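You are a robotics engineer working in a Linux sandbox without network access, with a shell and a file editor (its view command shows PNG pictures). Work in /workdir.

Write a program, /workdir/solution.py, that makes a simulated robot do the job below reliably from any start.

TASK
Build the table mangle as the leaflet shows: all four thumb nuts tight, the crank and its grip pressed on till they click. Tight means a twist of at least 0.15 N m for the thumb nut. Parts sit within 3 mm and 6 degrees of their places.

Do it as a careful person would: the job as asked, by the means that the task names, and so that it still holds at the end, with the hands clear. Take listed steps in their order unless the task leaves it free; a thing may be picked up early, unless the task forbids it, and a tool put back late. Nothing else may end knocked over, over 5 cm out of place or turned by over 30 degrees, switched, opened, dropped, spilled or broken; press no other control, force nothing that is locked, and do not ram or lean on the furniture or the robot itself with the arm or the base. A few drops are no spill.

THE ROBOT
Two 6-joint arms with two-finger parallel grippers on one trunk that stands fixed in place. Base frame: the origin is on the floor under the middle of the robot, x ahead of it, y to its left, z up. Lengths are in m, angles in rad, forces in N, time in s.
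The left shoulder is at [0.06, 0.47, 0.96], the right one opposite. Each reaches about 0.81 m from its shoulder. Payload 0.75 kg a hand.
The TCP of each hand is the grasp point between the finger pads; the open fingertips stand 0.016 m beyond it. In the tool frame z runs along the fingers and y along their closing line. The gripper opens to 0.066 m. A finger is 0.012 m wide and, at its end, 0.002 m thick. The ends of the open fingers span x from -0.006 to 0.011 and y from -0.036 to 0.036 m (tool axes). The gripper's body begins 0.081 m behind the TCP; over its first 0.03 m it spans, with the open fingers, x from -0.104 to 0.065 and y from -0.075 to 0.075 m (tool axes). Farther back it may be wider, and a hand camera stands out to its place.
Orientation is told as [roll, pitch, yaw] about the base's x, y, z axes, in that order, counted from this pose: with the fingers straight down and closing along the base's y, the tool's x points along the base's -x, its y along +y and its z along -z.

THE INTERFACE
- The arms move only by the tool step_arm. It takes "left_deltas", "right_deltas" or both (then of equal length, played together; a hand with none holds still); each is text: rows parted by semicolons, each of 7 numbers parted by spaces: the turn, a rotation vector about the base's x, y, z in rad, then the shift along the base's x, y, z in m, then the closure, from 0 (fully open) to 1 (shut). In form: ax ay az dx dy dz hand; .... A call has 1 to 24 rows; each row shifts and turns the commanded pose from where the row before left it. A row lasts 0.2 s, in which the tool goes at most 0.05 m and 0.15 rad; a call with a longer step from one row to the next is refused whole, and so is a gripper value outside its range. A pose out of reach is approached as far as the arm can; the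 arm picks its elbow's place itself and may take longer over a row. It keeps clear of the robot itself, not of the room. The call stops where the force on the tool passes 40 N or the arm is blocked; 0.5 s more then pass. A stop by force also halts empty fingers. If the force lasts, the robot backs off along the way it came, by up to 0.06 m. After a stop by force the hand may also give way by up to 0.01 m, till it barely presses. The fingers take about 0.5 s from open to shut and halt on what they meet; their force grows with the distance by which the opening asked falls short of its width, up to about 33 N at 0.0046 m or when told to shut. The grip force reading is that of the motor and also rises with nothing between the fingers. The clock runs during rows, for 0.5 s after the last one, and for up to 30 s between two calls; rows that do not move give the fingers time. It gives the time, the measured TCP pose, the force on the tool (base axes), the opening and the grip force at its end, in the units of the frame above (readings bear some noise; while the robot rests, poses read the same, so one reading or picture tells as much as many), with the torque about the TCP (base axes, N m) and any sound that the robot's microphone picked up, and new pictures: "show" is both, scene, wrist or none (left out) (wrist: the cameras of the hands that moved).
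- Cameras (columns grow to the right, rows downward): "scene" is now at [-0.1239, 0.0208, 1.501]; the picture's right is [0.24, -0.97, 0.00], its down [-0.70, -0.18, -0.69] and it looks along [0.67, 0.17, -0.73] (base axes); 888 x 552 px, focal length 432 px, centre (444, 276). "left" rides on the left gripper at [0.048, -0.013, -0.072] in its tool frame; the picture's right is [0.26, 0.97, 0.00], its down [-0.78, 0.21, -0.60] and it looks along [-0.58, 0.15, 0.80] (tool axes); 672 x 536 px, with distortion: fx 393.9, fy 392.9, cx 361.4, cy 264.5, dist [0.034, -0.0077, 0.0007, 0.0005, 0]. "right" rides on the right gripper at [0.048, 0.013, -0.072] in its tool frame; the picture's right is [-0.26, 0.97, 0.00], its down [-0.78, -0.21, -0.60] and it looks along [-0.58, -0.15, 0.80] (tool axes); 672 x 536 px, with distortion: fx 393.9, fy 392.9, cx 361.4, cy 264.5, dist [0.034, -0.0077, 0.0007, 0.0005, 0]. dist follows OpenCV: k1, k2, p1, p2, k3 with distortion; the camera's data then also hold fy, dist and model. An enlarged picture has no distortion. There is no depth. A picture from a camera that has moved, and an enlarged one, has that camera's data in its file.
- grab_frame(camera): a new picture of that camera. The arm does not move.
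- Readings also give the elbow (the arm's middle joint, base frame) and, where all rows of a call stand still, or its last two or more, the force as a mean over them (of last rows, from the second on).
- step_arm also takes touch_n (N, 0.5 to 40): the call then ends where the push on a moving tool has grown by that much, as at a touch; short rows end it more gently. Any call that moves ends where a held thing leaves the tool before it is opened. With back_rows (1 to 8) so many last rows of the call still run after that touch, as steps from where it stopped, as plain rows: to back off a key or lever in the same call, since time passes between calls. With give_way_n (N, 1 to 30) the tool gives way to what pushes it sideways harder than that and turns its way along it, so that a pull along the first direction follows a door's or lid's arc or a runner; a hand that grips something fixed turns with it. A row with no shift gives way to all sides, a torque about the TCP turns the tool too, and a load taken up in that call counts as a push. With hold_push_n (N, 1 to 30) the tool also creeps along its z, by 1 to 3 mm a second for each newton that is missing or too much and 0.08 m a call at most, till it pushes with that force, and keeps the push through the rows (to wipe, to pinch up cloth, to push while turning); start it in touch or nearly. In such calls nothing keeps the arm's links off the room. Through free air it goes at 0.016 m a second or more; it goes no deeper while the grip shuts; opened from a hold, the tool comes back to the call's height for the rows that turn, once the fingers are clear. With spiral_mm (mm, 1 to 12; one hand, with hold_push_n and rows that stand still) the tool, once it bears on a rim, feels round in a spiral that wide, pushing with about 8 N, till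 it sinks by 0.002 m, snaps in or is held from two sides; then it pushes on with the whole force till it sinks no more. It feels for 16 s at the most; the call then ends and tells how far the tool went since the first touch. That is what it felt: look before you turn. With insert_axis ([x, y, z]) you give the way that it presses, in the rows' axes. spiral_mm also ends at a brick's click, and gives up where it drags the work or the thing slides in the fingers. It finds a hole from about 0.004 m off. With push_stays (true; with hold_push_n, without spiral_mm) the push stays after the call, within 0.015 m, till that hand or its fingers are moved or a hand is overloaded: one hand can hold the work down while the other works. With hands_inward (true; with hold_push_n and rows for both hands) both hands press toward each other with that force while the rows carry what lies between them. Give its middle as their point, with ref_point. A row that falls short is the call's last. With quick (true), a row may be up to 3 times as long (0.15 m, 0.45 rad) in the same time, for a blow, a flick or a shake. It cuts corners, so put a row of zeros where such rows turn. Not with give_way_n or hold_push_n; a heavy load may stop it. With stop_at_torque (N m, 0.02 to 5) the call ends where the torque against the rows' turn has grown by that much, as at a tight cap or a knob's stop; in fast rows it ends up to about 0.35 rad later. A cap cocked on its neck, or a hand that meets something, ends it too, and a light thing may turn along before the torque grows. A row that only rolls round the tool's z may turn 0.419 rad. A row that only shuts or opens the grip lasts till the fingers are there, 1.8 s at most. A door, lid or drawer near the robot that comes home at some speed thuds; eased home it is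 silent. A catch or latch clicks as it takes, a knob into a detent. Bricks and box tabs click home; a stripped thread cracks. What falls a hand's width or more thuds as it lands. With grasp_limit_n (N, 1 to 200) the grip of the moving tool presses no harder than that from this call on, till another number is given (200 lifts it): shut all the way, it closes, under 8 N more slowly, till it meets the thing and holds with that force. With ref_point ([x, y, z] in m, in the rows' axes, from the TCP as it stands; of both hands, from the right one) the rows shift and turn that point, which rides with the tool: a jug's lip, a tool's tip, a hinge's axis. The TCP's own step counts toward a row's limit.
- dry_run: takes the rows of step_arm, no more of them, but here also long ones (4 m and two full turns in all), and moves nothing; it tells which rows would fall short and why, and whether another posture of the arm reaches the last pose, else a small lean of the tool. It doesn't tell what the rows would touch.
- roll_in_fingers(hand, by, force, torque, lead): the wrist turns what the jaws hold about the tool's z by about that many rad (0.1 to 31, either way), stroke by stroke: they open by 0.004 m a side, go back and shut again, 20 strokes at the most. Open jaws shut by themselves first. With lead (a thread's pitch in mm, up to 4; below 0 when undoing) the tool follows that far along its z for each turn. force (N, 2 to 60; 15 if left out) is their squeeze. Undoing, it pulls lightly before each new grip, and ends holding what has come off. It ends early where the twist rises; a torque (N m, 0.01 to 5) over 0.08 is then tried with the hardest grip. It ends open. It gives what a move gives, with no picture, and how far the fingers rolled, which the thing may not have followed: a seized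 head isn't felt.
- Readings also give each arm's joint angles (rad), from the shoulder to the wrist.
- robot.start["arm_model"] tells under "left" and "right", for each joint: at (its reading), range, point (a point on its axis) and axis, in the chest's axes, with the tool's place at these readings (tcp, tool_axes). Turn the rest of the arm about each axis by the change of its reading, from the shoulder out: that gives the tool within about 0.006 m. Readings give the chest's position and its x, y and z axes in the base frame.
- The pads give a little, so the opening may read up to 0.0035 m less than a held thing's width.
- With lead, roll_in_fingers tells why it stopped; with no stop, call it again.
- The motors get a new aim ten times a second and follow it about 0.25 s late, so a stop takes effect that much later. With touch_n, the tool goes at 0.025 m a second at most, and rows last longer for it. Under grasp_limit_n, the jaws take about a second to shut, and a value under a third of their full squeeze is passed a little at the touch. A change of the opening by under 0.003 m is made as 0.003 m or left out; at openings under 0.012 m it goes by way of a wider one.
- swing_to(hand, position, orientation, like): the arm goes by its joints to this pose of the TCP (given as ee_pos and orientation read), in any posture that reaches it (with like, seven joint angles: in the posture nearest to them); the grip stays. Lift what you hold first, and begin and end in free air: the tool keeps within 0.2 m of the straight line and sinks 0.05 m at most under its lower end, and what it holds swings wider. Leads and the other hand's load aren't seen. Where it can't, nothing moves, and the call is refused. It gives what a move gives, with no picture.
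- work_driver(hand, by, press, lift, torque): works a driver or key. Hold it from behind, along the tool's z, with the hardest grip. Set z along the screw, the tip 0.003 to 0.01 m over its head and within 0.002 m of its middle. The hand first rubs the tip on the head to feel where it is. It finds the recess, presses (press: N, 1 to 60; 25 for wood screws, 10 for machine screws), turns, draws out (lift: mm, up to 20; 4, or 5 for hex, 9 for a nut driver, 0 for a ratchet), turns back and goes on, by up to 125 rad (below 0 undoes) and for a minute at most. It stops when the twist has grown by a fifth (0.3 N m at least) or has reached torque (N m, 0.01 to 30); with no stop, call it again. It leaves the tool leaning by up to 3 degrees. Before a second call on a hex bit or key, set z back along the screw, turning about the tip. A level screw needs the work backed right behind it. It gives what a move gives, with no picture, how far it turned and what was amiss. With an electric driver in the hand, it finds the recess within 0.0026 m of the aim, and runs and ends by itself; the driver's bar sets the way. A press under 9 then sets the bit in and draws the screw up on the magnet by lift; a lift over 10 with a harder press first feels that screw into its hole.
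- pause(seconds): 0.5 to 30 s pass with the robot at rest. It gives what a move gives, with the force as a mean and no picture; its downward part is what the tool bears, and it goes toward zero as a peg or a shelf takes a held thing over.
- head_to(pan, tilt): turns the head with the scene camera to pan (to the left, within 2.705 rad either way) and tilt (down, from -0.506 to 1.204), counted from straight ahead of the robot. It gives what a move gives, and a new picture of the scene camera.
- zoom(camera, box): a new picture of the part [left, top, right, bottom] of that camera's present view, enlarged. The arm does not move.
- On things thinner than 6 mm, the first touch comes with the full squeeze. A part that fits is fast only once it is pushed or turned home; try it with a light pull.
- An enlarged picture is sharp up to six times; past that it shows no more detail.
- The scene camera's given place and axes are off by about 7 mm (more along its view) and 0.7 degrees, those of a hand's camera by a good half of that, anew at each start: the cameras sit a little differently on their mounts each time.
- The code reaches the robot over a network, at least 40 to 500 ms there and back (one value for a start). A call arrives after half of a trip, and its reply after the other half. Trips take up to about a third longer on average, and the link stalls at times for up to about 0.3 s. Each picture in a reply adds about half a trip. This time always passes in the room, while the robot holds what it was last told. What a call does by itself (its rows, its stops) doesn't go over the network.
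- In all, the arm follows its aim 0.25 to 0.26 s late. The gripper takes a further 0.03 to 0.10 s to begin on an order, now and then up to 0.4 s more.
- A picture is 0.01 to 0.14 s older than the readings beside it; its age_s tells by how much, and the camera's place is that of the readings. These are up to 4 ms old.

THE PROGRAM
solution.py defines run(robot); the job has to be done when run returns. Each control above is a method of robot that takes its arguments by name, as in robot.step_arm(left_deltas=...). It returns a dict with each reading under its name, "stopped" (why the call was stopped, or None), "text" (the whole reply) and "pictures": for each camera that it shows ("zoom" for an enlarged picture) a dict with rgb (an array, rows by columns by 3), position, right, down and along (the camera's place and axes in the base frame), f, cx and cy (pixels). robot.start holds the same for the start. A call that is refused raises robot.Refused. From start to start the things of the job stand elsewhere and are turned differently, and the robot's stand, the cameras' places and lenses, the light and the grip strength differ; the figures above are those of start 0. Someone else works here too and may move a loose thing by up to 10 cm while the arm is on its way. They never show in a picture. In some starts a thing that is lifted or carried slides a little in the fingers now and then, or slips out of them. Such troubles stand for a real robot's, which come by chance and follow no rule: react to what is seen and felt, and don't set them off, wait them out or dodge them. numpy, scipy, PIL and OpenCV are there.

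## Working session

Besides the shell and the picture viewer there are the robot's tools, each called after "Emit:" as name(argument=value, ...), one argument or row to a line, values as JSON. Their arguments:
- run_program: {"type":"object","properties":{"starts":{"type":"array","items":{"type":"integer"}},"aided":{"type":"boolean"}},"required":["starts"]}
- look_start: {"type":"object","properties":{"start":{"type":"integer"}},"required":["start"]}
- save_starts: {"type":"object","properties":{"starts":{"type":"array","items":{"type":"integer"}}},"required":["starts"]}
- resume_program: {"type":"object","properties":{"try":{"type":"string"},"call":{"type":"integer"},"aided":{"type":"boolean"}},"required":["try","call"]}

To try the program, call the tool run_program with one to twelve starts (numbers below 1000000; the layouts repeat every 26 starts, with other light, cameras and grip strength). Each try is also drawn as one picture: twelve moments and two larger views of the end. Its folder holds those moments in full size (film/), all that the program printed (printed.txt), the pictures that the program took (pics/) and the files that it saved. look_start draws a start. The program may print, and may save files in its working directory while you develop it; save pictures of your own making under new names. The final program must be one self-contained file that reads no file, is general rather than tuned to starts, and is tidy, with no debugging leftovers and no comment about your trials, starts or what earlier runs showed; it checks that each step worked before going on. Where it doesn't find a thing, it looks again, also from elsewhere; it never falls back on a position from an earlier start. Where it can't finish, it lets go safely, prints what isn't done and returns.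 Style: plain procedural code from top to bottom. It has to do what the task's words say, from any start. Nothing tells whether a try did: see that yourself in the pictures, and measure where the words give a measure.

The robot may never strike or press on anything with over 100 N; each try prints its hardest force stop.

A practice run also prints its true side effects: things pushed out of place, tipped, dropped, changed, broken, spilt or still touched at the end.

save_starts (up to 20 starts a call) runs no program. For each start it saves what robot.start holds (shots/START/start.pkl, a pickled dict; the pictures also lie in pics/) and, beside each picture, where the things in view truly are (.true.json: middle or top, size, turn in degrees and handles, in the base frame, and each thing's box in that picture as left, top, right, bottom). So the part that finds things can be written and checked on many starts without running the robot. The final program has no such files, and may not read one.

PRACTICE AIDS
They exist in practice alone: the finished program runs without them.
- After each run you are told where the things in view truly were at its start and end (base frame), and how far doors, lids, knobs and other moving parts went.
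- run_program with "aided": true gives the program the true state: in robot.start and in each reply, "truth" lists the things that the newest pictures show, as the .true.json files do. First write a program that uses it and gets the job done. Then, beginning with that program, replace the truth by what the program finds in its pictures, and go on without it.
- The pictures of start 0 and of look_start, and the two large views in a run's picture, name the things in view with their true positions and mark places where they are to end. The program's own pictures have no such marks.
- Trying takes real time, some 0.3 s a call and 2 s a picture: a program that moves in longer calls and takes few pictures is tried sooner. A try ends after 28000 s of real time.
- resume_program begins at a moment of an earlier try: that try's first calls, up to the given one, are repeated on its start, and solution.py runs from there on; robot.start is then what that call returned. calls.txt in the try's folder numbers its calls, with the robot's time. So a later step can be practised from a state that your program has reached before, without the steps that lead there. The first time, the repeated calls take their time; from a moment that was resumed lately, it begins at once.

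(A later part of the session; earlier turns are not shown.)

```bash
cd /workdir && ls && wc -l src/*.py && cat build.py && cat src/10_math.py src/20_models.py src/25_parts.py
```

```text
an1.py
an2.py
an3.py
an4.py
an5.py
an6.py
an7.py
an8.py
ba.pkl
ba.py
build.py
cal1.pkl
cal1.py
dev.py
g1.py
g2.py
g3.py
lay.py
lay2.py
models_par.py
mont.py
mv.py
obs6.pkl
ov.py
ov1.py
ov2.py
pics
reg.pkl
runs
shots
solution.py
src
start0
t1.py
t2.py
t3.py
tri.py
w1.py
w2.py
w3.py
w4.py
w5.py
w6.py
w7.py
   205 src/10_math.py
    88 src/20_models.py
    78 src/25_parts.py
   242 src/30_vision.py
   190 src/40_find.py
   243 src/50_arm.py
    99 src/55_look.py
   213 src/60_plan.py
   123 src/70_survey.py
   139 src/80_handle.py
   149 src/85_mount.py
    13 src/99_run.py
    96 src/devtail.py
    93 src/exp.py
    35 src/explib.py
    33 src/kin0.py
  2039 total
import sys,glob,os
a=dict(x.split('=') for x in sys.argv[1:] if '=' in x)
s=''.join(open(f).read() for f in sorted(glob.glob('/workdir/src/[0-9][0-9]_*.py')))
if 'final' not in sys.argv:
    r=a.get('resume')
    if r:
        run,tag=r.split(':'); r=os.path.abspath(sorted(glob.glob(glob.glob(f'/workdir/runs/{run}*')[0]+f'/ck_*{tag}.pkl'))[-1]); print(r)
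    tr=[n for n in ("pick","confirm","put_down","fit_part","line_up","slide_in","survey","scout","search_bench","screw_on","press_on","hang_crank") if f'def {n}(' in s]
    s+=f'\nDEV_RESUME={r!r}\nDEV_LAST={int(a.get("last",99))}\nDEV_SCRIPT={a.get("script")!r}\nDEV_TRACE={tr!r}\n'+open('/workdir/src/devtail.py').read()
open(a.get('out','/workdir/solution.py'),'w').write(s); compile(s,'solution.py','exec')
"""Builds the table mangle from the parts on the bench.

Every part has a solid model. Pictures are matched against the models' edges, which tells where
the parts lie, where the hands truly are and how a part sits in the fingers.
"""
import os

os.environ.setdefault("OPENBLAS_NUM_THREADS", "1")

import cv2
import numpy as np
from scipy.linalg import block_diag
from scipy.sparse import csr_matrix
from scipy.spatial import ConvexHull, cKDTree

cv2.setNumThreads(1)
MM = 0.001
DEG = np.pi / 180
X, Y, Z = np.eye(3)
EDGE_KEYS = ("points", "along", "n1", "n2", "sharp", "length", "rank")


# ---------------------------------------------------------------- poses (4 x 4 matrices)

def unit(v):
    v = np.asarray(v, float)
    return v / np.maximum(np.linalg.norm(v, axis=-1, keepdims=True), 1e-12)


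def norm(v):
    return float(np.linalg.norm(v))


def turn(vector):
    """The rotation matrix of a rotation vector."""
    return cv2.Rodrigues(np.asarray(vector, float))[0]


def turn_vector(R):
    axis = np.array([R[2, 1] - R[1, 2], R[0, 2] - R[2, 0], R[1, 0] - R[0, 1]]) / 2
    sine, cosine = norm(axis), (np.trace(R) - 1) / 2
    if sine < 1e-4 and cosine < 0:
        return cv2.Rodrigues(np.ascontiguousarray(R))[0].ravel()
    return axis * (np.arctan2(sine, cosine) / sine if sine > 1e-9 else 1.0)


def turn_between(a, b):
    """The shortest rotation that takes direction a to direction b."""
    axis = np.cross(a, b)
    if norm(axis) < 1e-9:
        axis = np.cross(a, X if abs(a[0]) < 0.9 else Y)
    return turn(unit(axis) * angle_between(a, b))


def angle_between(a, b):
    return float(np.arccos(np.clip(unit(a) @ unit(b), -1, 1)))


def pose(at=(0, 0, 0), R=None):
    T = np.eye(4)
    T[:3, 3] = at
    if R is not None:
        T[:3, :3] = R
    return T


def spot(x, y, z, R=None):
    """A pose given in millimetres."""
    return pose(np.array([x, y, z]) * MM, R)


def inverse(T):
    return pose(-T[:3, :3].T @ T[:3, 3], T[:3, :3].T)


def carry(T, points):
    return np.asarray(points) @ T[:3, :3].T + T[:3, 3]


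def nudge(step, pivot):
    """The motion that turns by step[3:] about the pivot and shifts it by step[:3]."""
    R = turn(step[3:])
    return pose(pivot + step[:3] - R @ pivot, R)


def step_of(motion, pivot):
    return np.r_[carry(motion, pivot) - pivot, turn_vector(motion[:3, :3])]


def spread(shift, angle):
    """The covariance of a step, from its deviations in mm and degrees (one or three of each)."""
    return np.diag(np.r_[np.ones(3) * shift * MM, np.ones(3) * angle * DEG] ** 2)


# ---------------------------------------------------------------- solid models

def solid(corners):
    """The convex hull of corners (mm): its planes, and its edges with their two face normals."""
    corners = np.unique(np.round(np.asarray(corners, float), 6), axis=0) * MM
    hull = ConvexHull(corners)
    edges = []
    for face, (triangle, neighbours) in enumerate(zip(hull.simplices, hull.neighbors)):
        for k, other in enumerate(neighbours):
            n1, n2 = hull.equations[face, :3], hull.equations[other, :3]
            if other > face and n1 @ n2 < 0.9999:
                edges.append([corners[triangle[k - 1]], corners[triangle[k - 2]], n1, n2])
    distinct = np.unique(np.round(hull.equations, 4) + 0.0, axis=0, return_index=True)[1]
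    return {"planes": hull.equations[distinct], "corners": corners[hull.vertices], "edges": np.array(edges)}


def block(x, y, z, top=0.0, foot=0.0, corner=0.0):
    """A box between the given bounds, its top, foot and upright corners bevelled."""
    def outline(inset, height):
        (x0, x1), (y0, y1) = sorted(x), sorted(y)
        arc = np.linspace(0, np.pi / 2, 5)
        radius = max(corner - inset, 0.0)
        keep = inset + radius
        return [(cx + sx * radius * np.cos(a), cy + sy * radius * np.sin(a), height) for a in arc
                for cx, sx in ((x0 + keep, -1), (x1 - keep, 1)) for cy, sy in ((y0 + keep, -1), (y1 - keep, 1))]
    return solid(outline(foot, z[0]) + outline(0, z[0] + foot) + outline(0, z[1] - top) + outline(top, z[1]))


def circle(radius, centre, axis):
    count = 48 if radius > 12 else 32 if radius > 5 else 20
    a = np.arange(count)[:, None] * 2 * np.pi / count
    u = unit(np.cross(axis, X if abs(axis[0]) < 0.9 else Y))
    return np.asarray(centre) + radius * 1.003 * (np.cos(a) * u + np.sin(a) * np.cross(axis, u))


def rod(radius, ends, axis=Z, at=(0, 0, 0), bevels=(0, 0)):
    """A cylinder along an axis through a point, its two ends bevelled."""
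    (a, b), (p, q) = ends, bevels
    profile = [(radius - p, a), (radius, a + p), (radius, b - q), (radius - q, b)]
    return solid(np.vstack([circle(r, np.asarray(at) + h * axis, axis) for r, h in profile]))


def mark(outline, normal):
    """The edges of a closed outline (mm) on a face, such as the rim of a hole."""
    outline = np.asarray(outline, float) * MM
    return np.array([[a, b, normal, normal] for a, b in zip(outline, np.roll(outline, 1, 0))])


def hole(radius, centre, normal):
    return mark(circle(radius, centre, normal), normal)


def square(x, y, z):
    return mark([(x[0], y[0], z), (x[1], y[0], z), (x[1], y[1], z), (x[0], y[1], z)], Z)


def depth_in(body, points):
    """How deep points lie in a solid (below zero: outside)."""
    return -(points @ body["planes"][:, :3].T + body["planes"][:, 3]).max(axis=1)


def wire(solids, spacing):
    """Points along all edges of the solids, for finding collisions."""
    points = np.vstack([np.linspace(a, b, int(norm(b - a) / (spacing * MM)) + 2) for body in solids for a, b in body["edges"][:, :2]])
    return points[np.unique(np.round(points / (spacing * MM)), axis=0, return_index=True)[1]]


def shape(solids, marks=(), spacing=1.0):
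    """A model: solids, and points along those of their edges that no other solid covers."""
    rows = []
    for index, edges in enumerate([body["edges"] for body in solids] + list(marks)):
        lengths = np.linalg.norm(edges[:, 1] - edges[:, 0], axis=1)
        counts = np.maximum(1, np.round(lengths / (spacing * MM))).astype(int)
        share = np.concatenate([(np.arange(n) + 0.5) / n for n in counts])[:, None]
        a, b, n1, n2 = np.repeat(edges, counts, axis=0).transpose(1, 0, 2)
        points, free = a + share * (b - a), np.ones(len(a), bool)
        for other in solids[:index] + solids[index + 1:] if index < len(solids) else []:
            for out, back in ((n1, n2), (n2, n1)):
                free &= depth_in(other, points + 0.1 * MM * (out - 0.5 * unit(back - out * (out * back).sum(1)[:, None]))) < 0
        sharp = ((n1 * n2).sum(1) < 0.9) | (index >= len(solids))
        rows.append(np.c_[points, unit(b - a), n1, n2, sharp, np.repeat(lengths / counts, counts)][free])
    rows = np.vstack(rows)
    corners = np.vstack([body["corners"] for body in solids])
    low, high = corners.min(0), corners.max(0)
    return {"solids": solids, "points": rows[:, :3], "along": rows[:, 3:6], "n1": rows[:, 6:9], "n2": rows[:, 9:12],
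            "sharp": rows[:, 12] > 0, "length": rows[:, 13], "rank": np.arange(len(rows)) * 0.6180339887 % 1,
            "corners": corners, "wire": wire(solids, 2 * spacing), "low": low, "high": high, "middle": (low + high) / 2, "radius": norm(high - low) / 2}


def middle_of(thing):
    return carry(thing["pose"], thing["shape"]["middle"])


def gap_between(a, b, limit):
    """About how far two things are apart (below zero: how deep they overlap), limit at the most."""
    for p, q in ((a, b), (b, a)):
        middle = carry(inverse(q["pose"]), middle_of(p))
        if norm(middle - np.clip(middle, q["shape"]["low"], q["shape"]["high"])) > p["shape"]["radius"] + limit:
            return limit
    for p, q in ((a, b), (b, a)):
        points = carry(inverse(q["pose"]) @ p["pose"], p["shape"]["wire"])
        points = points[np.all((points > q["shape"]["low"] - limit) & (points < q["shape"]["high"] + limit), axis=1)]
        for body in q["shape"]["solids"] if len(points) else ():
            limit = min(limit, -depth_in(body, points).max())
    return limit


def gap_to(thing, others, limit):
    for other in others:
        limit = gap_between(thing, other, max(limit, 0.0)) if limit > 0 else limit
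    return limit


# ---------------------------------------------------------------- the bench, the parts and the hands (mm)
# Parts are drawn as they stand in the finished mangle: x to the back, y to the left, z up.

BOTH = (-1, 1)


def span(half, middle=0.0):
    return middle - half, middle + half


def frame_leg(side):
    return solid([(side * x, s * y, z) for s in BOTH for x, y, z in (
        (8.6, 8, 36), (36, 8, 36), (8.6, 8, 141.2), (36, 8, 141.2), (9.8, 6.8, 143), (34.8, 6.8, 143))])


def roller(stub):
    return shape([rod(20, span(80), Y, bevels=(2, 2)), rod(8, (80, 113), Y), rod(8, (-113, -80), Y)]
                 + [rod(4, (-133, -113), Y, bevels=(0.5, 0))] * stub, spacing=1.5)


def pan():
    """The pan: four walls, a floor, and the edges of its rounded outline."""
    walls = [block(span(0.7, s * 48.3), span(77), (0, 19.6)) for s in BOTH] + [block(span(48), span(0.7, s * 77.3), (0, 19.6)) for s in BOTH]
    hull = shape([block(span(49), span(78), (0, 19.6), foot=1.3, corner=5)], spacing=1.5)
    return dict(shape(walls + [block(span(48), span(77), (0, 1.5))], spacing=2), **{key: hull[key] for key in EDGE_KEYS})


def finger(side):
    """A finger, its pad in the plane y = 0. Only the outline near its tip is matched in pictures."""
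    wedge = solid([(x, side * y, 16) for x in (-1.55, 8.35) for y in (0.14, 1.86)]
                  + [(x, side * y, -36) for x in (-19.8, 18.75) for y in (5.1, 24.7)])
    root = solid([(x, side * y, z) for z, xs, ys in ((-36, (-20, 20), (5, 26)), (-42, (-27, 27), (5, 31)), (-52, (-28, 28), (5, 33)),
                                                     (-70, (-24, 24), (5, 33))) for x in xs for y in ys])
    model = shape([wedge, root], spacing=0.8)
    keep = model["points"][:, 2] > -22 * MM
    return dict(model, **{key: model[key][keep] for key in EDGE_KEYS if key != "sharp"}, sharp=np.zeros(keep.sum(), bool))


SHAPES = {
    "board": shape([block((-230.4, 69.8), span(369.8), (-10, 0))], spacing=3),
    "holders": shape(
        [block(span(43, 5.2), span(15, y), (0, 14.1)) for y in (255, 330)]
        + [block(span(3.3, x + s * 12.4), span(4.9, y), (0, 26.3), top=0.6) for x in (-121.2, -191.2) for y in (-100, 100) for s in BOTH]
        + [block(span(9.1, x), span(4.9, y), (0, 16)) for x in (-121.2, -191.2) for y in (-100, 100)]
        + [rod(4.6, (0, 9.4), at=(35.3, -347, 0)), block((-18.4, -8.8), span(7.8, -347), (0, 13.5))],
        [square(span(37, 5.2), span(9, y), 14.11) for y in (255, 330)], spacing=1.5),
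    "base": shape(
        [block(span(59.8), span(112.3), (3.5, 16.2), top=1.5, corner=1.6)]
        + [block(span(41.6), span(13.5, s * 95), (16.2, 36), top=1.3) for s in BOTH]
        + [block(span(2, s * 53.3), span(49.7), (16.2, 21.2), top=1) for s in BOTH],
        [square(span(37.6), span(9.5, s * 95), 36.01) for s in BOTH], spacing=1.5),
    "drip pan": pan(),
    "frame": shape([block(span(36), span(8), (0, 36))] + [frame_leg(s) for s in BOTH]
                   + [rod(3, (143, 158), at=(s * 24, 0, 0), bevels=(0, 0.9)) for s in BOTH], spacing=1.0),
    "lower bearing": shape(
        [block(span(8.05), span(13.6), (0, 15.9))]
        + [block((s * 8.05, s * 16), (t * 8.6, t * 13.6), (0, 15.9)) for s in BOTH for t in BOTH]
        + [block((s * 8.6, s * 16), (t * 8.6, t * 13.6), (15.9, 22.7), top=1.2) for s in BOTH for t in BOTH], spacing=0.7),
    "upper bearing": shape(
        [block(span(8.05), span(13.6), (6.8, 22.8)), rod(3, (22.8, 31.8), bevels=(0, 0.9))]
        + [block((s * 8.05, s * 16), (t * 8.6, t * 13.6), (6.8, 22.8)) for s in BOTH for t in BOTH]
        + [block((s * 8.6, s * 16), (t * 8.6, t * 13.6), (0, 6.8), foot=1.2) for s in BOTH for t in BOTH], spacing=0.7),
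    "drive roller": roller(1),
    "top roller": roller(0),
    "buffer": shape([block(span(7.9), span(13.9), (0, 17.6))], [hole(3.85, (0, 0, 17.6), Z), hole(3.85, (0, 0, 0), -Z)], spacing=0.7),
    "top bar": shape(
        [block(span(35.9), (s * 83.1, s * 106.9), (0, 7.8)) for s in BOTH]
        + [block(span(14.7), span(83.1), (0, 7.7)), block(span(6), span(59.9), (7.7, 26))],
        [hole(3.95, (s * 24, t * 95, 7.8), Z) for s in BOTH for t in BOTH], spacing=1.2),
    "thumb nut": shape([rod(8.05, (0, 3.8)), rod(10.8, (3.8, 14.9))], [hole(3.95, (0, 0, 14.9), Z), hole(3.95, (0, 0, 0), -Z)], spacing=0.7),
    "crank": shape([rod(11, (-22, 0), Y), block(span(6.6), (-21.7, -14.4), (-58, -6), foot=0.7, corner=0.7),
                    rod(3.9, (-46, -21.7), Y, (0, 0, -51.7), (0.6, 0))],
                   [hole(5.3, (0, 0, 0), Y), hole(5.3, (0, -22, 0), -Y)], spacing=0.7),
    "grip": shape([solid(np.vstack([circle(r, y * Y, Y) for r, y in ((11, 0), (11, -37), (8, -40))]))], [hole(5.1, (0, 0, 0), Y)], spacing=0.7),
    "table": shape([block((-236, 330), span(388), (-40, -10))], spacing=8),
    "leaflet": shape([solid([(x + back, y, z) for x, z in ((84, -10), (176, 288)) for y in (-232, 204) for back in (0, 40)])], spacing=8),
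    "palm": shape([block((-36, 40), span(76), (-94, -66)), block((42, 66), span(12), (-91, -68)), block((-28, 28), span(28), (-140, -94)),
                   solid([(x, y, z) for y in span(29) for x, z in ((-28, -108), (-28, -125), (-66, -128), (-106, -107), (-93, -83), (-55, -100))])],
                  spacing=4),
    "wrist": shape([block(span(38), span(36), (-222, -135))], spacing=6),
    "forearm": shape([block(span(30), span(38), (-110, 15)), block(span(27), span(30), (-300, -110))], spacing=8),
    "upper arm": shape([block((-65, 35), span(45), (0, 340))], spacing=12),
    "platform": shape([block((-300, 183), span(700), (-170, -124))] + [rod(72, (-124, 25), at=(60, s * 470, 0)) for s in BOTH], spacing=8),
    "left finger": finger(1),
    "right finger": finger(-1),
}


# ---------------------------------------------------------------- what is known of each kind of part

def spins(axis, count):
    return [turn(axis * 2 * np.pi * k / count) for k in range(count)]


def around(axis, centres, width, depth, cost=0.0):
    """Pinches across a cylinder, from all sides."""
    return [(centre, R @ X, width, depth, cost) for centre in centres for R in spins(axis, 24)[:12]]


# count; colour; the turns that leave it looking the same; the directions that point down when it
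# lies stably; where its holder keeps it; and its pinches: middle (mm), closing line, width (mm), how
# far the fingertips pass that middle (mm), cost.
KINDS = {
    "drip pan": dict(
        count=1, colour="steel", same=spins(Z, 2), downs=[-Z], homes=[],
        pinches=[((s * 48.3, y, 10), X, 1.4, 2, abs(y) / 60) for s in BOTH for y in (-55, -28, 0, 28, 55)]
        + [((x, s * 77.3, 10), Y, 1.4, 2, 0.7 + abs(x) / 60) for s in BOTH for x in (-25, 0, 25)]),
    "frame": dict(
        count=2, colour="green", same=spins(Z, 2), downs=[-Z, Y], homes=[spot(5.2, y, 0) for y in (255, 330)],
        pinches=[((s * 21, 0, z), Y, 16, 2, cost) for s in BOTH for z, cost in ((118, 0), (95, 0.2))]),
    "lower bearing": dict(
        count=2, colour="brass", same=spins(Z, 2), downs=[-Z, Z, Y, X], homes=[],
        pinches=[((0, 0, 8.5), Y, 27.2, 1, 0), ((0, 0, 9.5), X, 16.1, 1, 1), ((0, 0, 5), Y, 27.2, 1, 0.5)]),
    "upper bearing": dict(
        count=2, colour="cream", same=spins(Z, 2), downs=[-Z, Y, X], homes=[],
        pinches=[((0, 0, 14), Y, 27.2, 1, 0), ((0, 0, 16), X, 16.1, 1, 1)]),
    "drive roller": dict(
        count=1, colour="blue", same=spins(Y, 24), axis=Y, downs=[-Z], homes=[spot(-191.2, 0, 24)],
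        pinches=[pinch for y in (-28, -14, 0, 14, 28) for pinch in around(Y, [(0, y, 0)], 40, 5, abs(y) / 25)]),
    "top roller": dict(
        count=1, colour="cream", same=spins(Y, 24), axis=Y, downs=[-Z], homes=[spot(-121.2, 0, 24)],
        pinches=[pinch for y in (-28, -14, 0, 14, 28) for pinch in around(Y, [(0, y, 0)], 40, 5, abs(y) / 25)]),
    "buffer": dict(
        count=2, colour="red", same=spins(Z, 2) + [turn(np.pi * X), turn(np.pi * Y)], downs=[-Z, X, Y], homes=[],
        pinches=[((0, 0, 8.8), Y, 27.8, 1, 0), ((0, 0, 8.8), X, 15.8, 1, 0.3), ((0, 0, 8.8), Z, 17.6, 1, 0.3)]),
    "top bar": dict(
        count=1, colour="green", same=spins(Z, 2), downs=[-Z], homes=[],
        pinches=[((0, y, 14), X, 12, 1, abs(y) / 25) for y in (-30, -15, 0, 15, 30)]),
    "thumb nut": dict(
        count=4, colour="black", same=spins(Z, 24), axis=Z, downs=[-Z, Z, X], homes=[],
        pinches=around(Z, [(0, 0, 9)], 21.6, 1.5)),
    "crank": dict(
        count=1, colour="steel", same=[np.eye(3)], downs=[unit([1, 0, -0.076]), unit([-1, 0, -0.076]), Y],
        homes=[spot(35.3, -347, 0, np.column_stack([-Y, -Z, X]))],
        pinches=around(Y, [(0, -11, 0)], 22, 2.5) + around(Y, [(0, -7, 0)], 22, 2.5, 0.4)
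        + [((0, -18, -22), X, 13.2, 1, 1.5), ((0, -18, -24), Y, 7.3, 2, 1.5), ((0, -11, 3), Y, 22, 2, 1.5)]),
    "grip": dict(
        count=1, colour="red", same=spins(Y, 24), axis=Y, downs=[-Z, Y], homes=[],
        pinches=around(Y, [(0, -22, 0)], 22, 2.5) + around(Y, [(0, -29, 0)], 22, 2.5, 0.4)),
}


def thing_at(name, T, **more):
    return dict(name=name, shape=SHAPES[name], pose=T, **more)


def centred(name, R, middle):
    """The pose of a part that is turned by R and has its middle at the given point."""
    return pose(middle - R @ SHAPES[name]["middle"], R)


def lying_turns(name, count):
    """The orientations in which a part lies stably, count to a full turn about the vertical."""
    kind = KINDS[name]
    return [yaw @ turn_between(down, -Z) for down in kind["downs"]
            for yaw in spins(Z, count)[:1 if abs(kind.get("axis", 0 * Z) @ down) > 0.9 else count]]


def turn_apart(name, A, B):
    """The angle between two orientations of a part, its symmetry aside."""
    kind = KINDS[name]
    if "axis" in kind:
        return angle_between(A @ kind["axis"], B @ kind["axis"])
    return min(norm(turn_vector(A.T @ B @ same)) for same in kind["same"])
```

```bash
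cd /workdir && cat src/50_arm.py src/55_look.py
```

```text
# ---------------------------------------------------------------- the arms
# All poses are in the bench's frame: the base frame, shifted to the middle of the mangle's base.

UPPER_ARM, ARM_BEND, FOREARM, HAND = 0.30585, 0.19595, 0.3, 0.2
JOINT_RANGE = np.array([[-3.0, 3.0], [-1.78, 1.2], [0.25, 3.05], [-2.9, 2.9], [0.12, 2.15], [-2.9, 2.9]])
JOINT_FRICTION = np.array([2.5, 17, 6, 4, 6.5, 2.5]) * 1e-3
JOINT_NOISE = np.array([1.0, 2.2, 2.2, 1.2, 1.5, 1.2]) * 1e-3
FINGERS_DOWN = np.diag([-1.0, 1.0, -1.0])
OPENING = 0.066
TIP = np.array([3.4, 0, 16]) * MM

# The readings are off by a part that is fixed in the bench's frame, a part that is fixed in the
# tool's frame, and a part that wanders as the arm moves. Pictures keep an estimate of all three.
WANDER = spread(3, 0.7)
FIRST_ERROR = block_diag(spread(11, 2), spread(2.5, 2.7), WANDER)


def new_hand(side, start):
    chest = np.array(start["chest position"])
    hand = {"side": side, "sign": -1 if side == "left" else 1, "shoulder": chest + start["arm_model"][side]["point"][1],
            "error": np.zeros(18), "cov": FIRST_ERROR.copy(), "friction": JOINT_FRICTION.copy(), "way": np.zeros(6),
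            "closure": 1 - min(start[side + "_grip_width"] / OPENING, 1), "held": None, "width": start[side + "_grip_width"]}
    hand["q"] = np.array(start[side + "_joint angles"])[[0, 1, 3, 4, 5, 6]]
    hand["aim"], hand["read"] = hand["q"].copy(), told_pose(start, side)
    hand["mount"] = inverse(hand["read"]) @ view_of(start["pictures"][side])["told"]
    return hand


def told_pose(reply, side):
    roll, pitch, yaw = reply[side + "_orientation"]
    return pose(reply[side + "_ee_pos"], turn(yaw * Z) @ turn(pitch * Y) @ turn(roll * X) @ FINGERS_DOWN)


def links(hand, q):
    """The poses of the upper arm, the forearm and the tool, and how each joint moves the tool."""
    s = hand["sign"]
    waist = turn(s * q[0] * Z)
    upper, bent = waist @ turn((q[1] + ARM_BEND) * Y), waist @ turn((q[1] + q[2]) * Y)
    elbow = hand["shoulder"] + upper[:, 2] * UPPER_ARM
    wrist, rolled = elbow + bent[:, 2] * FOREARM, bent @ turn(s * q[3] * Z)
    R = rolled @ turn(q[4] * Y) @ turn(s * q[5] * Z)
    tcp = wrist + R[:, 2] * HAND
    axes = np.array([s * Z, waist[:, 1], waist[:, 1], s * bent[:, 2], rolled[:, 1], s * R[:, 2]])
    levers = tcp - np.array([hand["shoulder"], hand["shoulder"], elbow, wrist, wrist, wrist])
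    return pose(hand["shoulder"], upper), pose(wrist, rolled), pose(tcp, R), np.vstack([np.cross(axes, levers).T, axes.T])


def truly(hand, read):
    """Where the tool truly is when it reads so."""
    fixed, own, wander = hand["error"].reshape(3, 6)
    R = read[:3, :3]
    return pose(read[:3, 3] + fixed[:3] + wander[:3] + R @ own[:3], turn(fixed[3:] + wander[3:]) @ R @ turn(own[3:]))


def tool(hand):
    return truly(hand, hand["read"])


def joints_for(hand, T):
    """The joint angles that truly put the tool at the poses T, and how much of the reach is left."""
    fixed, own, wander = hand["error"].reshape(3, 6)
    R = turn(-fixed[3:] - wander[3:]) @ T[..., :3, :3] @ turn(-own[3:])
    wrist = T[..., :3, 3] - fixed[:3] - wander[:3] - R @ (own[:3] + HAND * Z) - hand["shoulder"]
    distance, heading = np.linalg.norm(wrist, axis=-1), np.arctan2(wrist[..., 1], wrist[..., 0])
    bend = np.arccos(np.clip((distance ** 2 - UPPER_ARM ** 2 - FOREARM ** 2) / (2 * UPPER_ARM * FOREARM), -1, 1))
    lean = np.arccos(wrist[..., 2] / distance) - np.arctan2(FOREARM * np.sin(bend), UPPER_ARM + FOREARM * np.cos(bend))
    ch, sh, cp, sp = np.cos(heading), np.sin(heading), np.cos(lean + bend), np.sin(lean + bend)
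    M = np.stack([np.stack(row, axis=-1) for row in ((cp * ch, cp * sh, -sp), (-sh, ch, 0 * ch), (sp * ch, sp * sh, cp))], axis=-2) @ R
    s = hand["sign"]
    q = np.stack([s * heading, lean - ARM_BEND, bend + ARM_BEND, s * np.arctan2(M[..., 1, 2], M[..., 0, 2]),
                  np.arccos(np.clip(M[..., 2, 2], -1, 1)), s * np.arctan2(M[..., 2, 1], -M[..., 2, 0])], axis=-1)
    return q, UPPER_ARM + FOREARM - distance


def reachable(hand, T):
    """The joint angles for one pose, or None."""
    q, left = joints_for(hand, T)
    return q if left > MM and np.all((q > JOINT_RANGE[:, 0]) & (q < JOINT_RANGE[:, 1])) else None


def error_map(hand):
    R = hand["read"][:3, :3]
    return np.hstack([np.eye(6), block_diag(R, R), np.eye(6)])


def rig_of(hand):
    return {"pivot": tool(hand)[:3, 3], "cov": error_map(hand) @ hand["cov"] @ error_map(hand).T}


def learn_error(hand, step, cov):
    """Takes in that a picture found the tool this step from where it was thought to be."""
    before, H = rig_of(hand)["cov"], error_map(hand)
    gain = hand["cov"] @ H.T @ np.linalg.inv(before)
    wanted = nudge(step, tool(hand)[:3, 3]) @ tool(hand)
    for _ in range(2):
        hand["error"] += gain @ step_of(wanted @ inverse(tool(hand)), tool(hand)[:3, 3])
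    hand["cov"] -= gain @ (before - cov) @ gain.T
    hand["cov"][12:, 12:] += spread(0.25, 0.08)
    carry_along(hand)


def carry_along(hand):
    thing = hand["held"]
    if thing:
        T = tool(hand) @ hand["grasp"]
        R = block_diag(*[T[:3, :3] @ thing["pose"][:3, :3].T] * 2)
        thing.update(pose=T, cov=R @ thing["cov"] @ R.T)


def take_readings(cell, reply):
    for side, hand in cell["hands"].items():
        if side + "_ee_pos" in reply:
            read = pose(-cell["origin"]) @ told_pose(reply, side)
            q = np.array(reply[side + "_joint angles"])[[0, 1, 3, 4, 5, 6]]
            kept = np.exp(-norm((q - hand["q"]) * [1, 1, 1, 0.5, 0.5, 0.3]) / 1.2)
            fade = np.r_[np.ones(12), np.full(6, kept)]
            hand["error"] *= fade
            hand["cov"] = hand["cov"] * np.outer(fade, fade)
            hand["cov"][12:, 12:] += (1 - kept ** 2) * WANDER
            hand.update(q=q, read=read, width=reply[side + "_grip_width"])
            carry_along(hand)
    return reply


def bodies(hand, q=None, width=None, T=None):
    """The arm's parts as things, the fingers first."""
    q, width = hand["q"] if q is None else q, hand["width"] if width is None else width
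    upper, forearm, read, _ = links(hand, q)
    T = truly(hand, read) if T is None else T
    fix = T @ inverse(read)
    return [thing_at("left finger", T @ pose(Y * width / 2), rides=True), thing_at("right finger", T @ pose(-Y * width / 2), rides=True),
            thing_at("palm", T, rides=True), thing_at("wrist", T, rides=True),
            thing_at("forearm", fix @ forearm, rides=True), thing_at("upper arm", upper)]


def send(cell, hand, aims, closures=None, **options):
    """Plays one row for each aim (joint angles), or several rows where the step is too long for one."""
    rows, last = [], hand["aim"]
    for aim, closure in zip(aims, closures or [hand["closure"]] * len(aims)):
        A, B = links(hand, last)[2], links(hand, aim)[2]
        count = 1 + int(max(norm(B[:3, 3] - A[:3, 3]) / 0.042, np.abs(aim - last).sum() / 0.4, norm(turn_vector(B[:3, :3] @ A[:3, :3].T)) / 0.135))
        for k in range(1, count + 1):
            B = links(hand, last + (aim - last) * k / count)[2]
            rows.append(" ".join("%.7f" % v for v in (*turn_vector(B[:3, :3] @ A[:3, :3].T), *(B[:3, 3] - A[:3, 3]), closure)))
            A = B
        last, hand["closure"] = aim, closure
    hand["aim"] = last.copy()
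    return play(cell, hand, rows, **options)


def play(cell, hand, rows, **options):
    calls = -(-len(rows) // 24)
    for k in range(calls):
        part = rows[k * len(rows) // calls:(k + 1) * len(rows) // calls]
        reply = take_readings(cell, cell["robot"].step_arm(**{hand["side"] + "_deltas": "; ".join(part)}, **options))
        if reply["stopped"]:
            hand["aim"] = hand["q"].copy()
            break
    return reply


def friction_of(hand, q):
    """How far each joint trails its aim. The shoulder's friction grows with the load on it."""
    upper, forearm, _, _ = links(hand, q)
    return hand["friction"] * np.r_[1, 0.45 + 0.55 * norm((forearm - upper)[:2, 3]) / 0.5, 1, 1, 1, 1]


def follow(cell, hand, path, contact=False, **options):
    """Takes the joints along a path, one row for each of its points, leading each by its friction."""
    start, aims, way = hand["q"], [], np.zeros(6)
    for before, q in zip([start] + list(path), path):
        way = np.where(np.abs(q - before) > 2e-5, np.sign(q - before), way)
        aims.append(q + way * friction_of(hand, q))
    reply = send(cell, hand, aims + [aims[-1]] * 2 + [path[-1]], **options)
    if not reply["stopped"] and not contact:
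        short = (path[-1] - hand["q"]) * way
        stuck = (np.abs(hand["q"] - start) < 1e-3) & (short > 1e-3)
        if np.abs(path[-1] - start).max() < 0.25:
            reversed_ = way * hand["way"] < 0
            hand["friction"] = np.clip(hand["friction"] + 0.12 * reversed_ * np.clip(short, -0.008, 0.008), 0.3 * JOINT_FRICTION, 2.5 * JOINT_FRICTION)
        hand["aim"] = np.where(way != 0, hand["q"] - way * stuck * 0.15 * hand["friction"], hand["aim"])
        hand["way"] = np.where(way != 0, way, hand["way"])
    return reply


def relax(cell, hand):
    """Takes back what the aim lies beyond the tool."""
    return send(cell, hand, [hand["q"].copy()])


def glide(cell, hand, goal, pace=8 * MM, **options):
    """Moves the tool along a straight line, as far as it reaches."""
    T, path = tool(hand), []
    step = step_of(goal @ inverse(T), T[:3, 3])
    count = 1 + int(max(norm(step[:3]), norm(step[3:]) * 0.1) / pace)
    offset = hand["q"] - joints_for(hand, T)[0]
    for k in range(1, count + 1):
        q = reachable(hand, nudge(step * k / count, T[:3, 3]) @ T)
        if q is None:
            break
        path.append(q + offset)
    return follow(cell, hand, path, **options) if path else None


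def misfit(hand, goal, point, lever, loose):
    """The weights and the weighted step from the tool to a goal. Along loose a miss matters less."""
    T = tool(hand)
    arm = carry(T, point) - T[:3, 3]
    weights = block_diag(np.eye(3) - 0.7 * np.outer(loose, loose), np.diag(np.ones(3) * lever))
    weights[:3, 3:] = weights[:3, :3] @ np.cross(np.eye(3), arm).T
    return weights, weights @ step_of(goal @ inverse(T), T[:3, 3])


def correct(cell, hand, goal, point=TIP, lever=0.03, loose=Z):
    """One small move toward a goal, by just those joints whose moving gains more than it scatters."""
    weights, miss = misfit(hand, goal, point, lever, loose)
    J, best = weights @ links(hand, hand["q"])[3], (miss @ miss, None)
    for chosen in range(1, 64):
        moving = np.array([chosen >> k & 1 for k in range(6)], bool)
        change = np.zeros(6)
        change[moving] = np.linalg.solve(J[:, moving].T @ J[:, moving] + 2e-4 * np.eye(moving.sum()), J[:, moving].T @ miss)
        cost = np.sum((miss - J @ change) ** 2) + np.sum((J * JOINT_NOISE)[:, moving] ** 2) * 0.6 + 2e-4 * change @ change
        if cost < best[0]:
            best = (cost, change)
    if best[1] is not None:
        hand["aim"] = np.where(best[1] != 0, hand["aim"], hand["q"])
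        follow(cell, hand, [hand["q"] + best[1]])
    return best[1] is not None


def settle(cell, hand, goal, tolerance, point=TIP, lever=0.03, loose=Z):
    """Corrects till the readings put the tool within the tolerance of a goal."""
    for _ in range(5):
        if norm(misfit(hand, goal, point, lever, loose)[1]) < tolerance or not correct(cell, hand, goal, point, lever, loose):
            break
    return norm(misfit(hand, goal, point, lever, loose)[1])


def set_fingers(cell, hand, width, **options):
    hand["closure"] = float(np.clip(1 - width / OPENING, 0, 1))
    return play(cell, hand, ["0 0 0 0 0 0 %.4f" % hand["closure"]] * 2, **options)


# ---------------------------------------------------------------- looking

def screens_of(cell, but=None):
    """What can stand in the way of a camera or a hand, apart from the parts and their holders."""
    arms = [dict(body, rides=False) for hand in cell["hands"].values() if hand is not but for body in bodies(hand)]
    return [thing_at("table", np.eye(4)), thing_at("leaflet", np.eye(4)), thing_at("platform", pose(cell["chest"] - cell["origin"]))] + arms


def fixed(things):
    return [{key: value for key, value in thing.items() if key != "cov"} for thing in things]


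def without(things, *these):
    return [thing for thing in things if not any(thing is this for this in these)]


def widened(item, factor):
    return dict(item, cov=item["cov"] * factor ** 2)


def hand_view(cell, hand):
    reply = take_readings(cell, cell["robot"].grab_frame(camera=hand["side"]))
    return dict(view_of(reply["pictures"][hand["side"]]), pose=tool(hand) @ hand["mount"], rides=True)


def scene_view(cell, points, margin=12):
    """An enlarged picture from the head of the space around the points."""
    pixels = project(cell["scene"], points)[0]
    middle, half = (pixels.max(0) + pixels.min(0)) / 2, (pixels.max(0) - pixels.min(0)) / 2 + margin
    size = np.array(cell["scene"]["size"])
    half = size * np.clip((half / size).max(), 1 / 12, 0.5)
    middle = np.clip(middle, half, size - half)
    reply = take_readings(cell, cell["robot"].zoom(camera="scene", box=[int(round(v)) for v in (*(middle - half), *(middle + half))]))
    view = view_of(reply["pictures"]["zoom"])
    return dict(view, pose=cell["scene"]["fix"] @ view["told"])


def calibrate_mount(cell, hand):
    """Finds from the fingers' outlines how the camera truly sits on the hand."""
    view = dict(hand_view(cell, hand), pose=hand["mount"])
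    fingers = [dict(body, rides=False) for body in bodies(hand, T=np.eye(4))[:2]]
    fit = search(view, fingers, rig={"pivot": hand["mount"][:3, 3], "cov": spread(4.5, 0.4)}, count=6)
    if fit["score"] > 0.45:
        hand["mount"] = fit["views"][0]["pose"]
    return fit["score"] > 0.45


def refound(view, thing, others, enough):
    """The fit of one thing, searched for more widely where it isn't found near its place."""
    fit = search(view, [thing], others)
    for factor in (2.5, 5):
        if fit["score"] < enough and fit["counts"][0] > 10:
            wide = search(view, [widened(thing, factor)], others, count=5)
            fit = dict(wide, factor=factor) if wide["score"] > fit["score"] + 0.06 else fit
    return fit


def look(cell, hand, focus=(), second_view=False):
    """Takes a picture and learns from it where the hand, what it holds and the things near it are.

    The things in focus are searched for one by one. Each thing's "score" and "count" then tell how
    well and how much of it the picture showed. Gives the view, or None if the bench wasn't recognised.
    """
    view, held, rig = hand_view(cell, hand), hand["held"], rig_of(hand)
    screens = screens_of(cell, hand) + [dict(body, margin=0.6 * MM) for body in bodies(hand, T=tool(hand))[:2]]
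    things = [thing for thing in cell["things"] if thing is held or any(thing is t for t in focus) or in_view(view, thing)]
    priors, steps = list(things), np.zeros((len(things) + 1, 6))
    for k, thing in enumerate(things):
        if thing is held:
            fit = refound(view, thing, screens + without(things, thing), 0.42)
            priors[k], steps[k + 1] = widened(thing, fit.get("factor", 1)), fit["steps"][1]
            screens = screens + [fixed(fit["things"])[0]]
    marks = fixed(without(things, held))
    fit = search(view, marks, screens, rig)
    for factor in (2, 4):
        if fit["score"] < 0.36:
            wide = search(view, marks, screens, widened(rig, factor), count=6)
            if wide["score"] > fit["score"] + 0.06:
                fit = wide
                hand["cov"] *= factor ** 2 / (rig_of(hand)["cov"][0, 0] / rig["cov"][0, 0])
    if fit["score"] < 0.2:
        return None
    steps[0], aligned = fit["steps"][0], fit["views"][0]
    for k, thing in enumerate(things):
        if any(thing is t for t in focus):
            others = [ridden(t, fit["lift"]) for t in screens] + without(things, held, thing)
            steps[k + 1] = search(dict(aligned, rides=False), [thing], others)["steps"][1]
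    views = [view] + ([scene_view(cell, carry(held["pose"], held["shape"]["corners"]))] if second_view else [])
    fit = match(views, priors, screens[:len(screens) - bool(held)] + bodies(hand, T=tool(hand))[2:] * second_view, rig_of(hand), (7, 4), steps)
    learn_error(hand, fit["steps"][0], fit["covs"][0])
    for k, thing in enumerate(things):
        thing.update(score=fit["scores"][k], count=fit["counts"][k])
        if "cov" in thing and thing["count"] >= 15 and thing["score"] > 0.28:
            thing.update(pose=fit["things"][k]["pose"], cov=fit["covs"][k + 1] + spread(0.15, 0.2 * min(1, 0.03 / thing["shape"]["radius"])))
            if thing is held:
                hand["grasp"] = inverse(tool(hand)) @ thing["pose"]
    return dict(fit["views"][0], rides=False)
```

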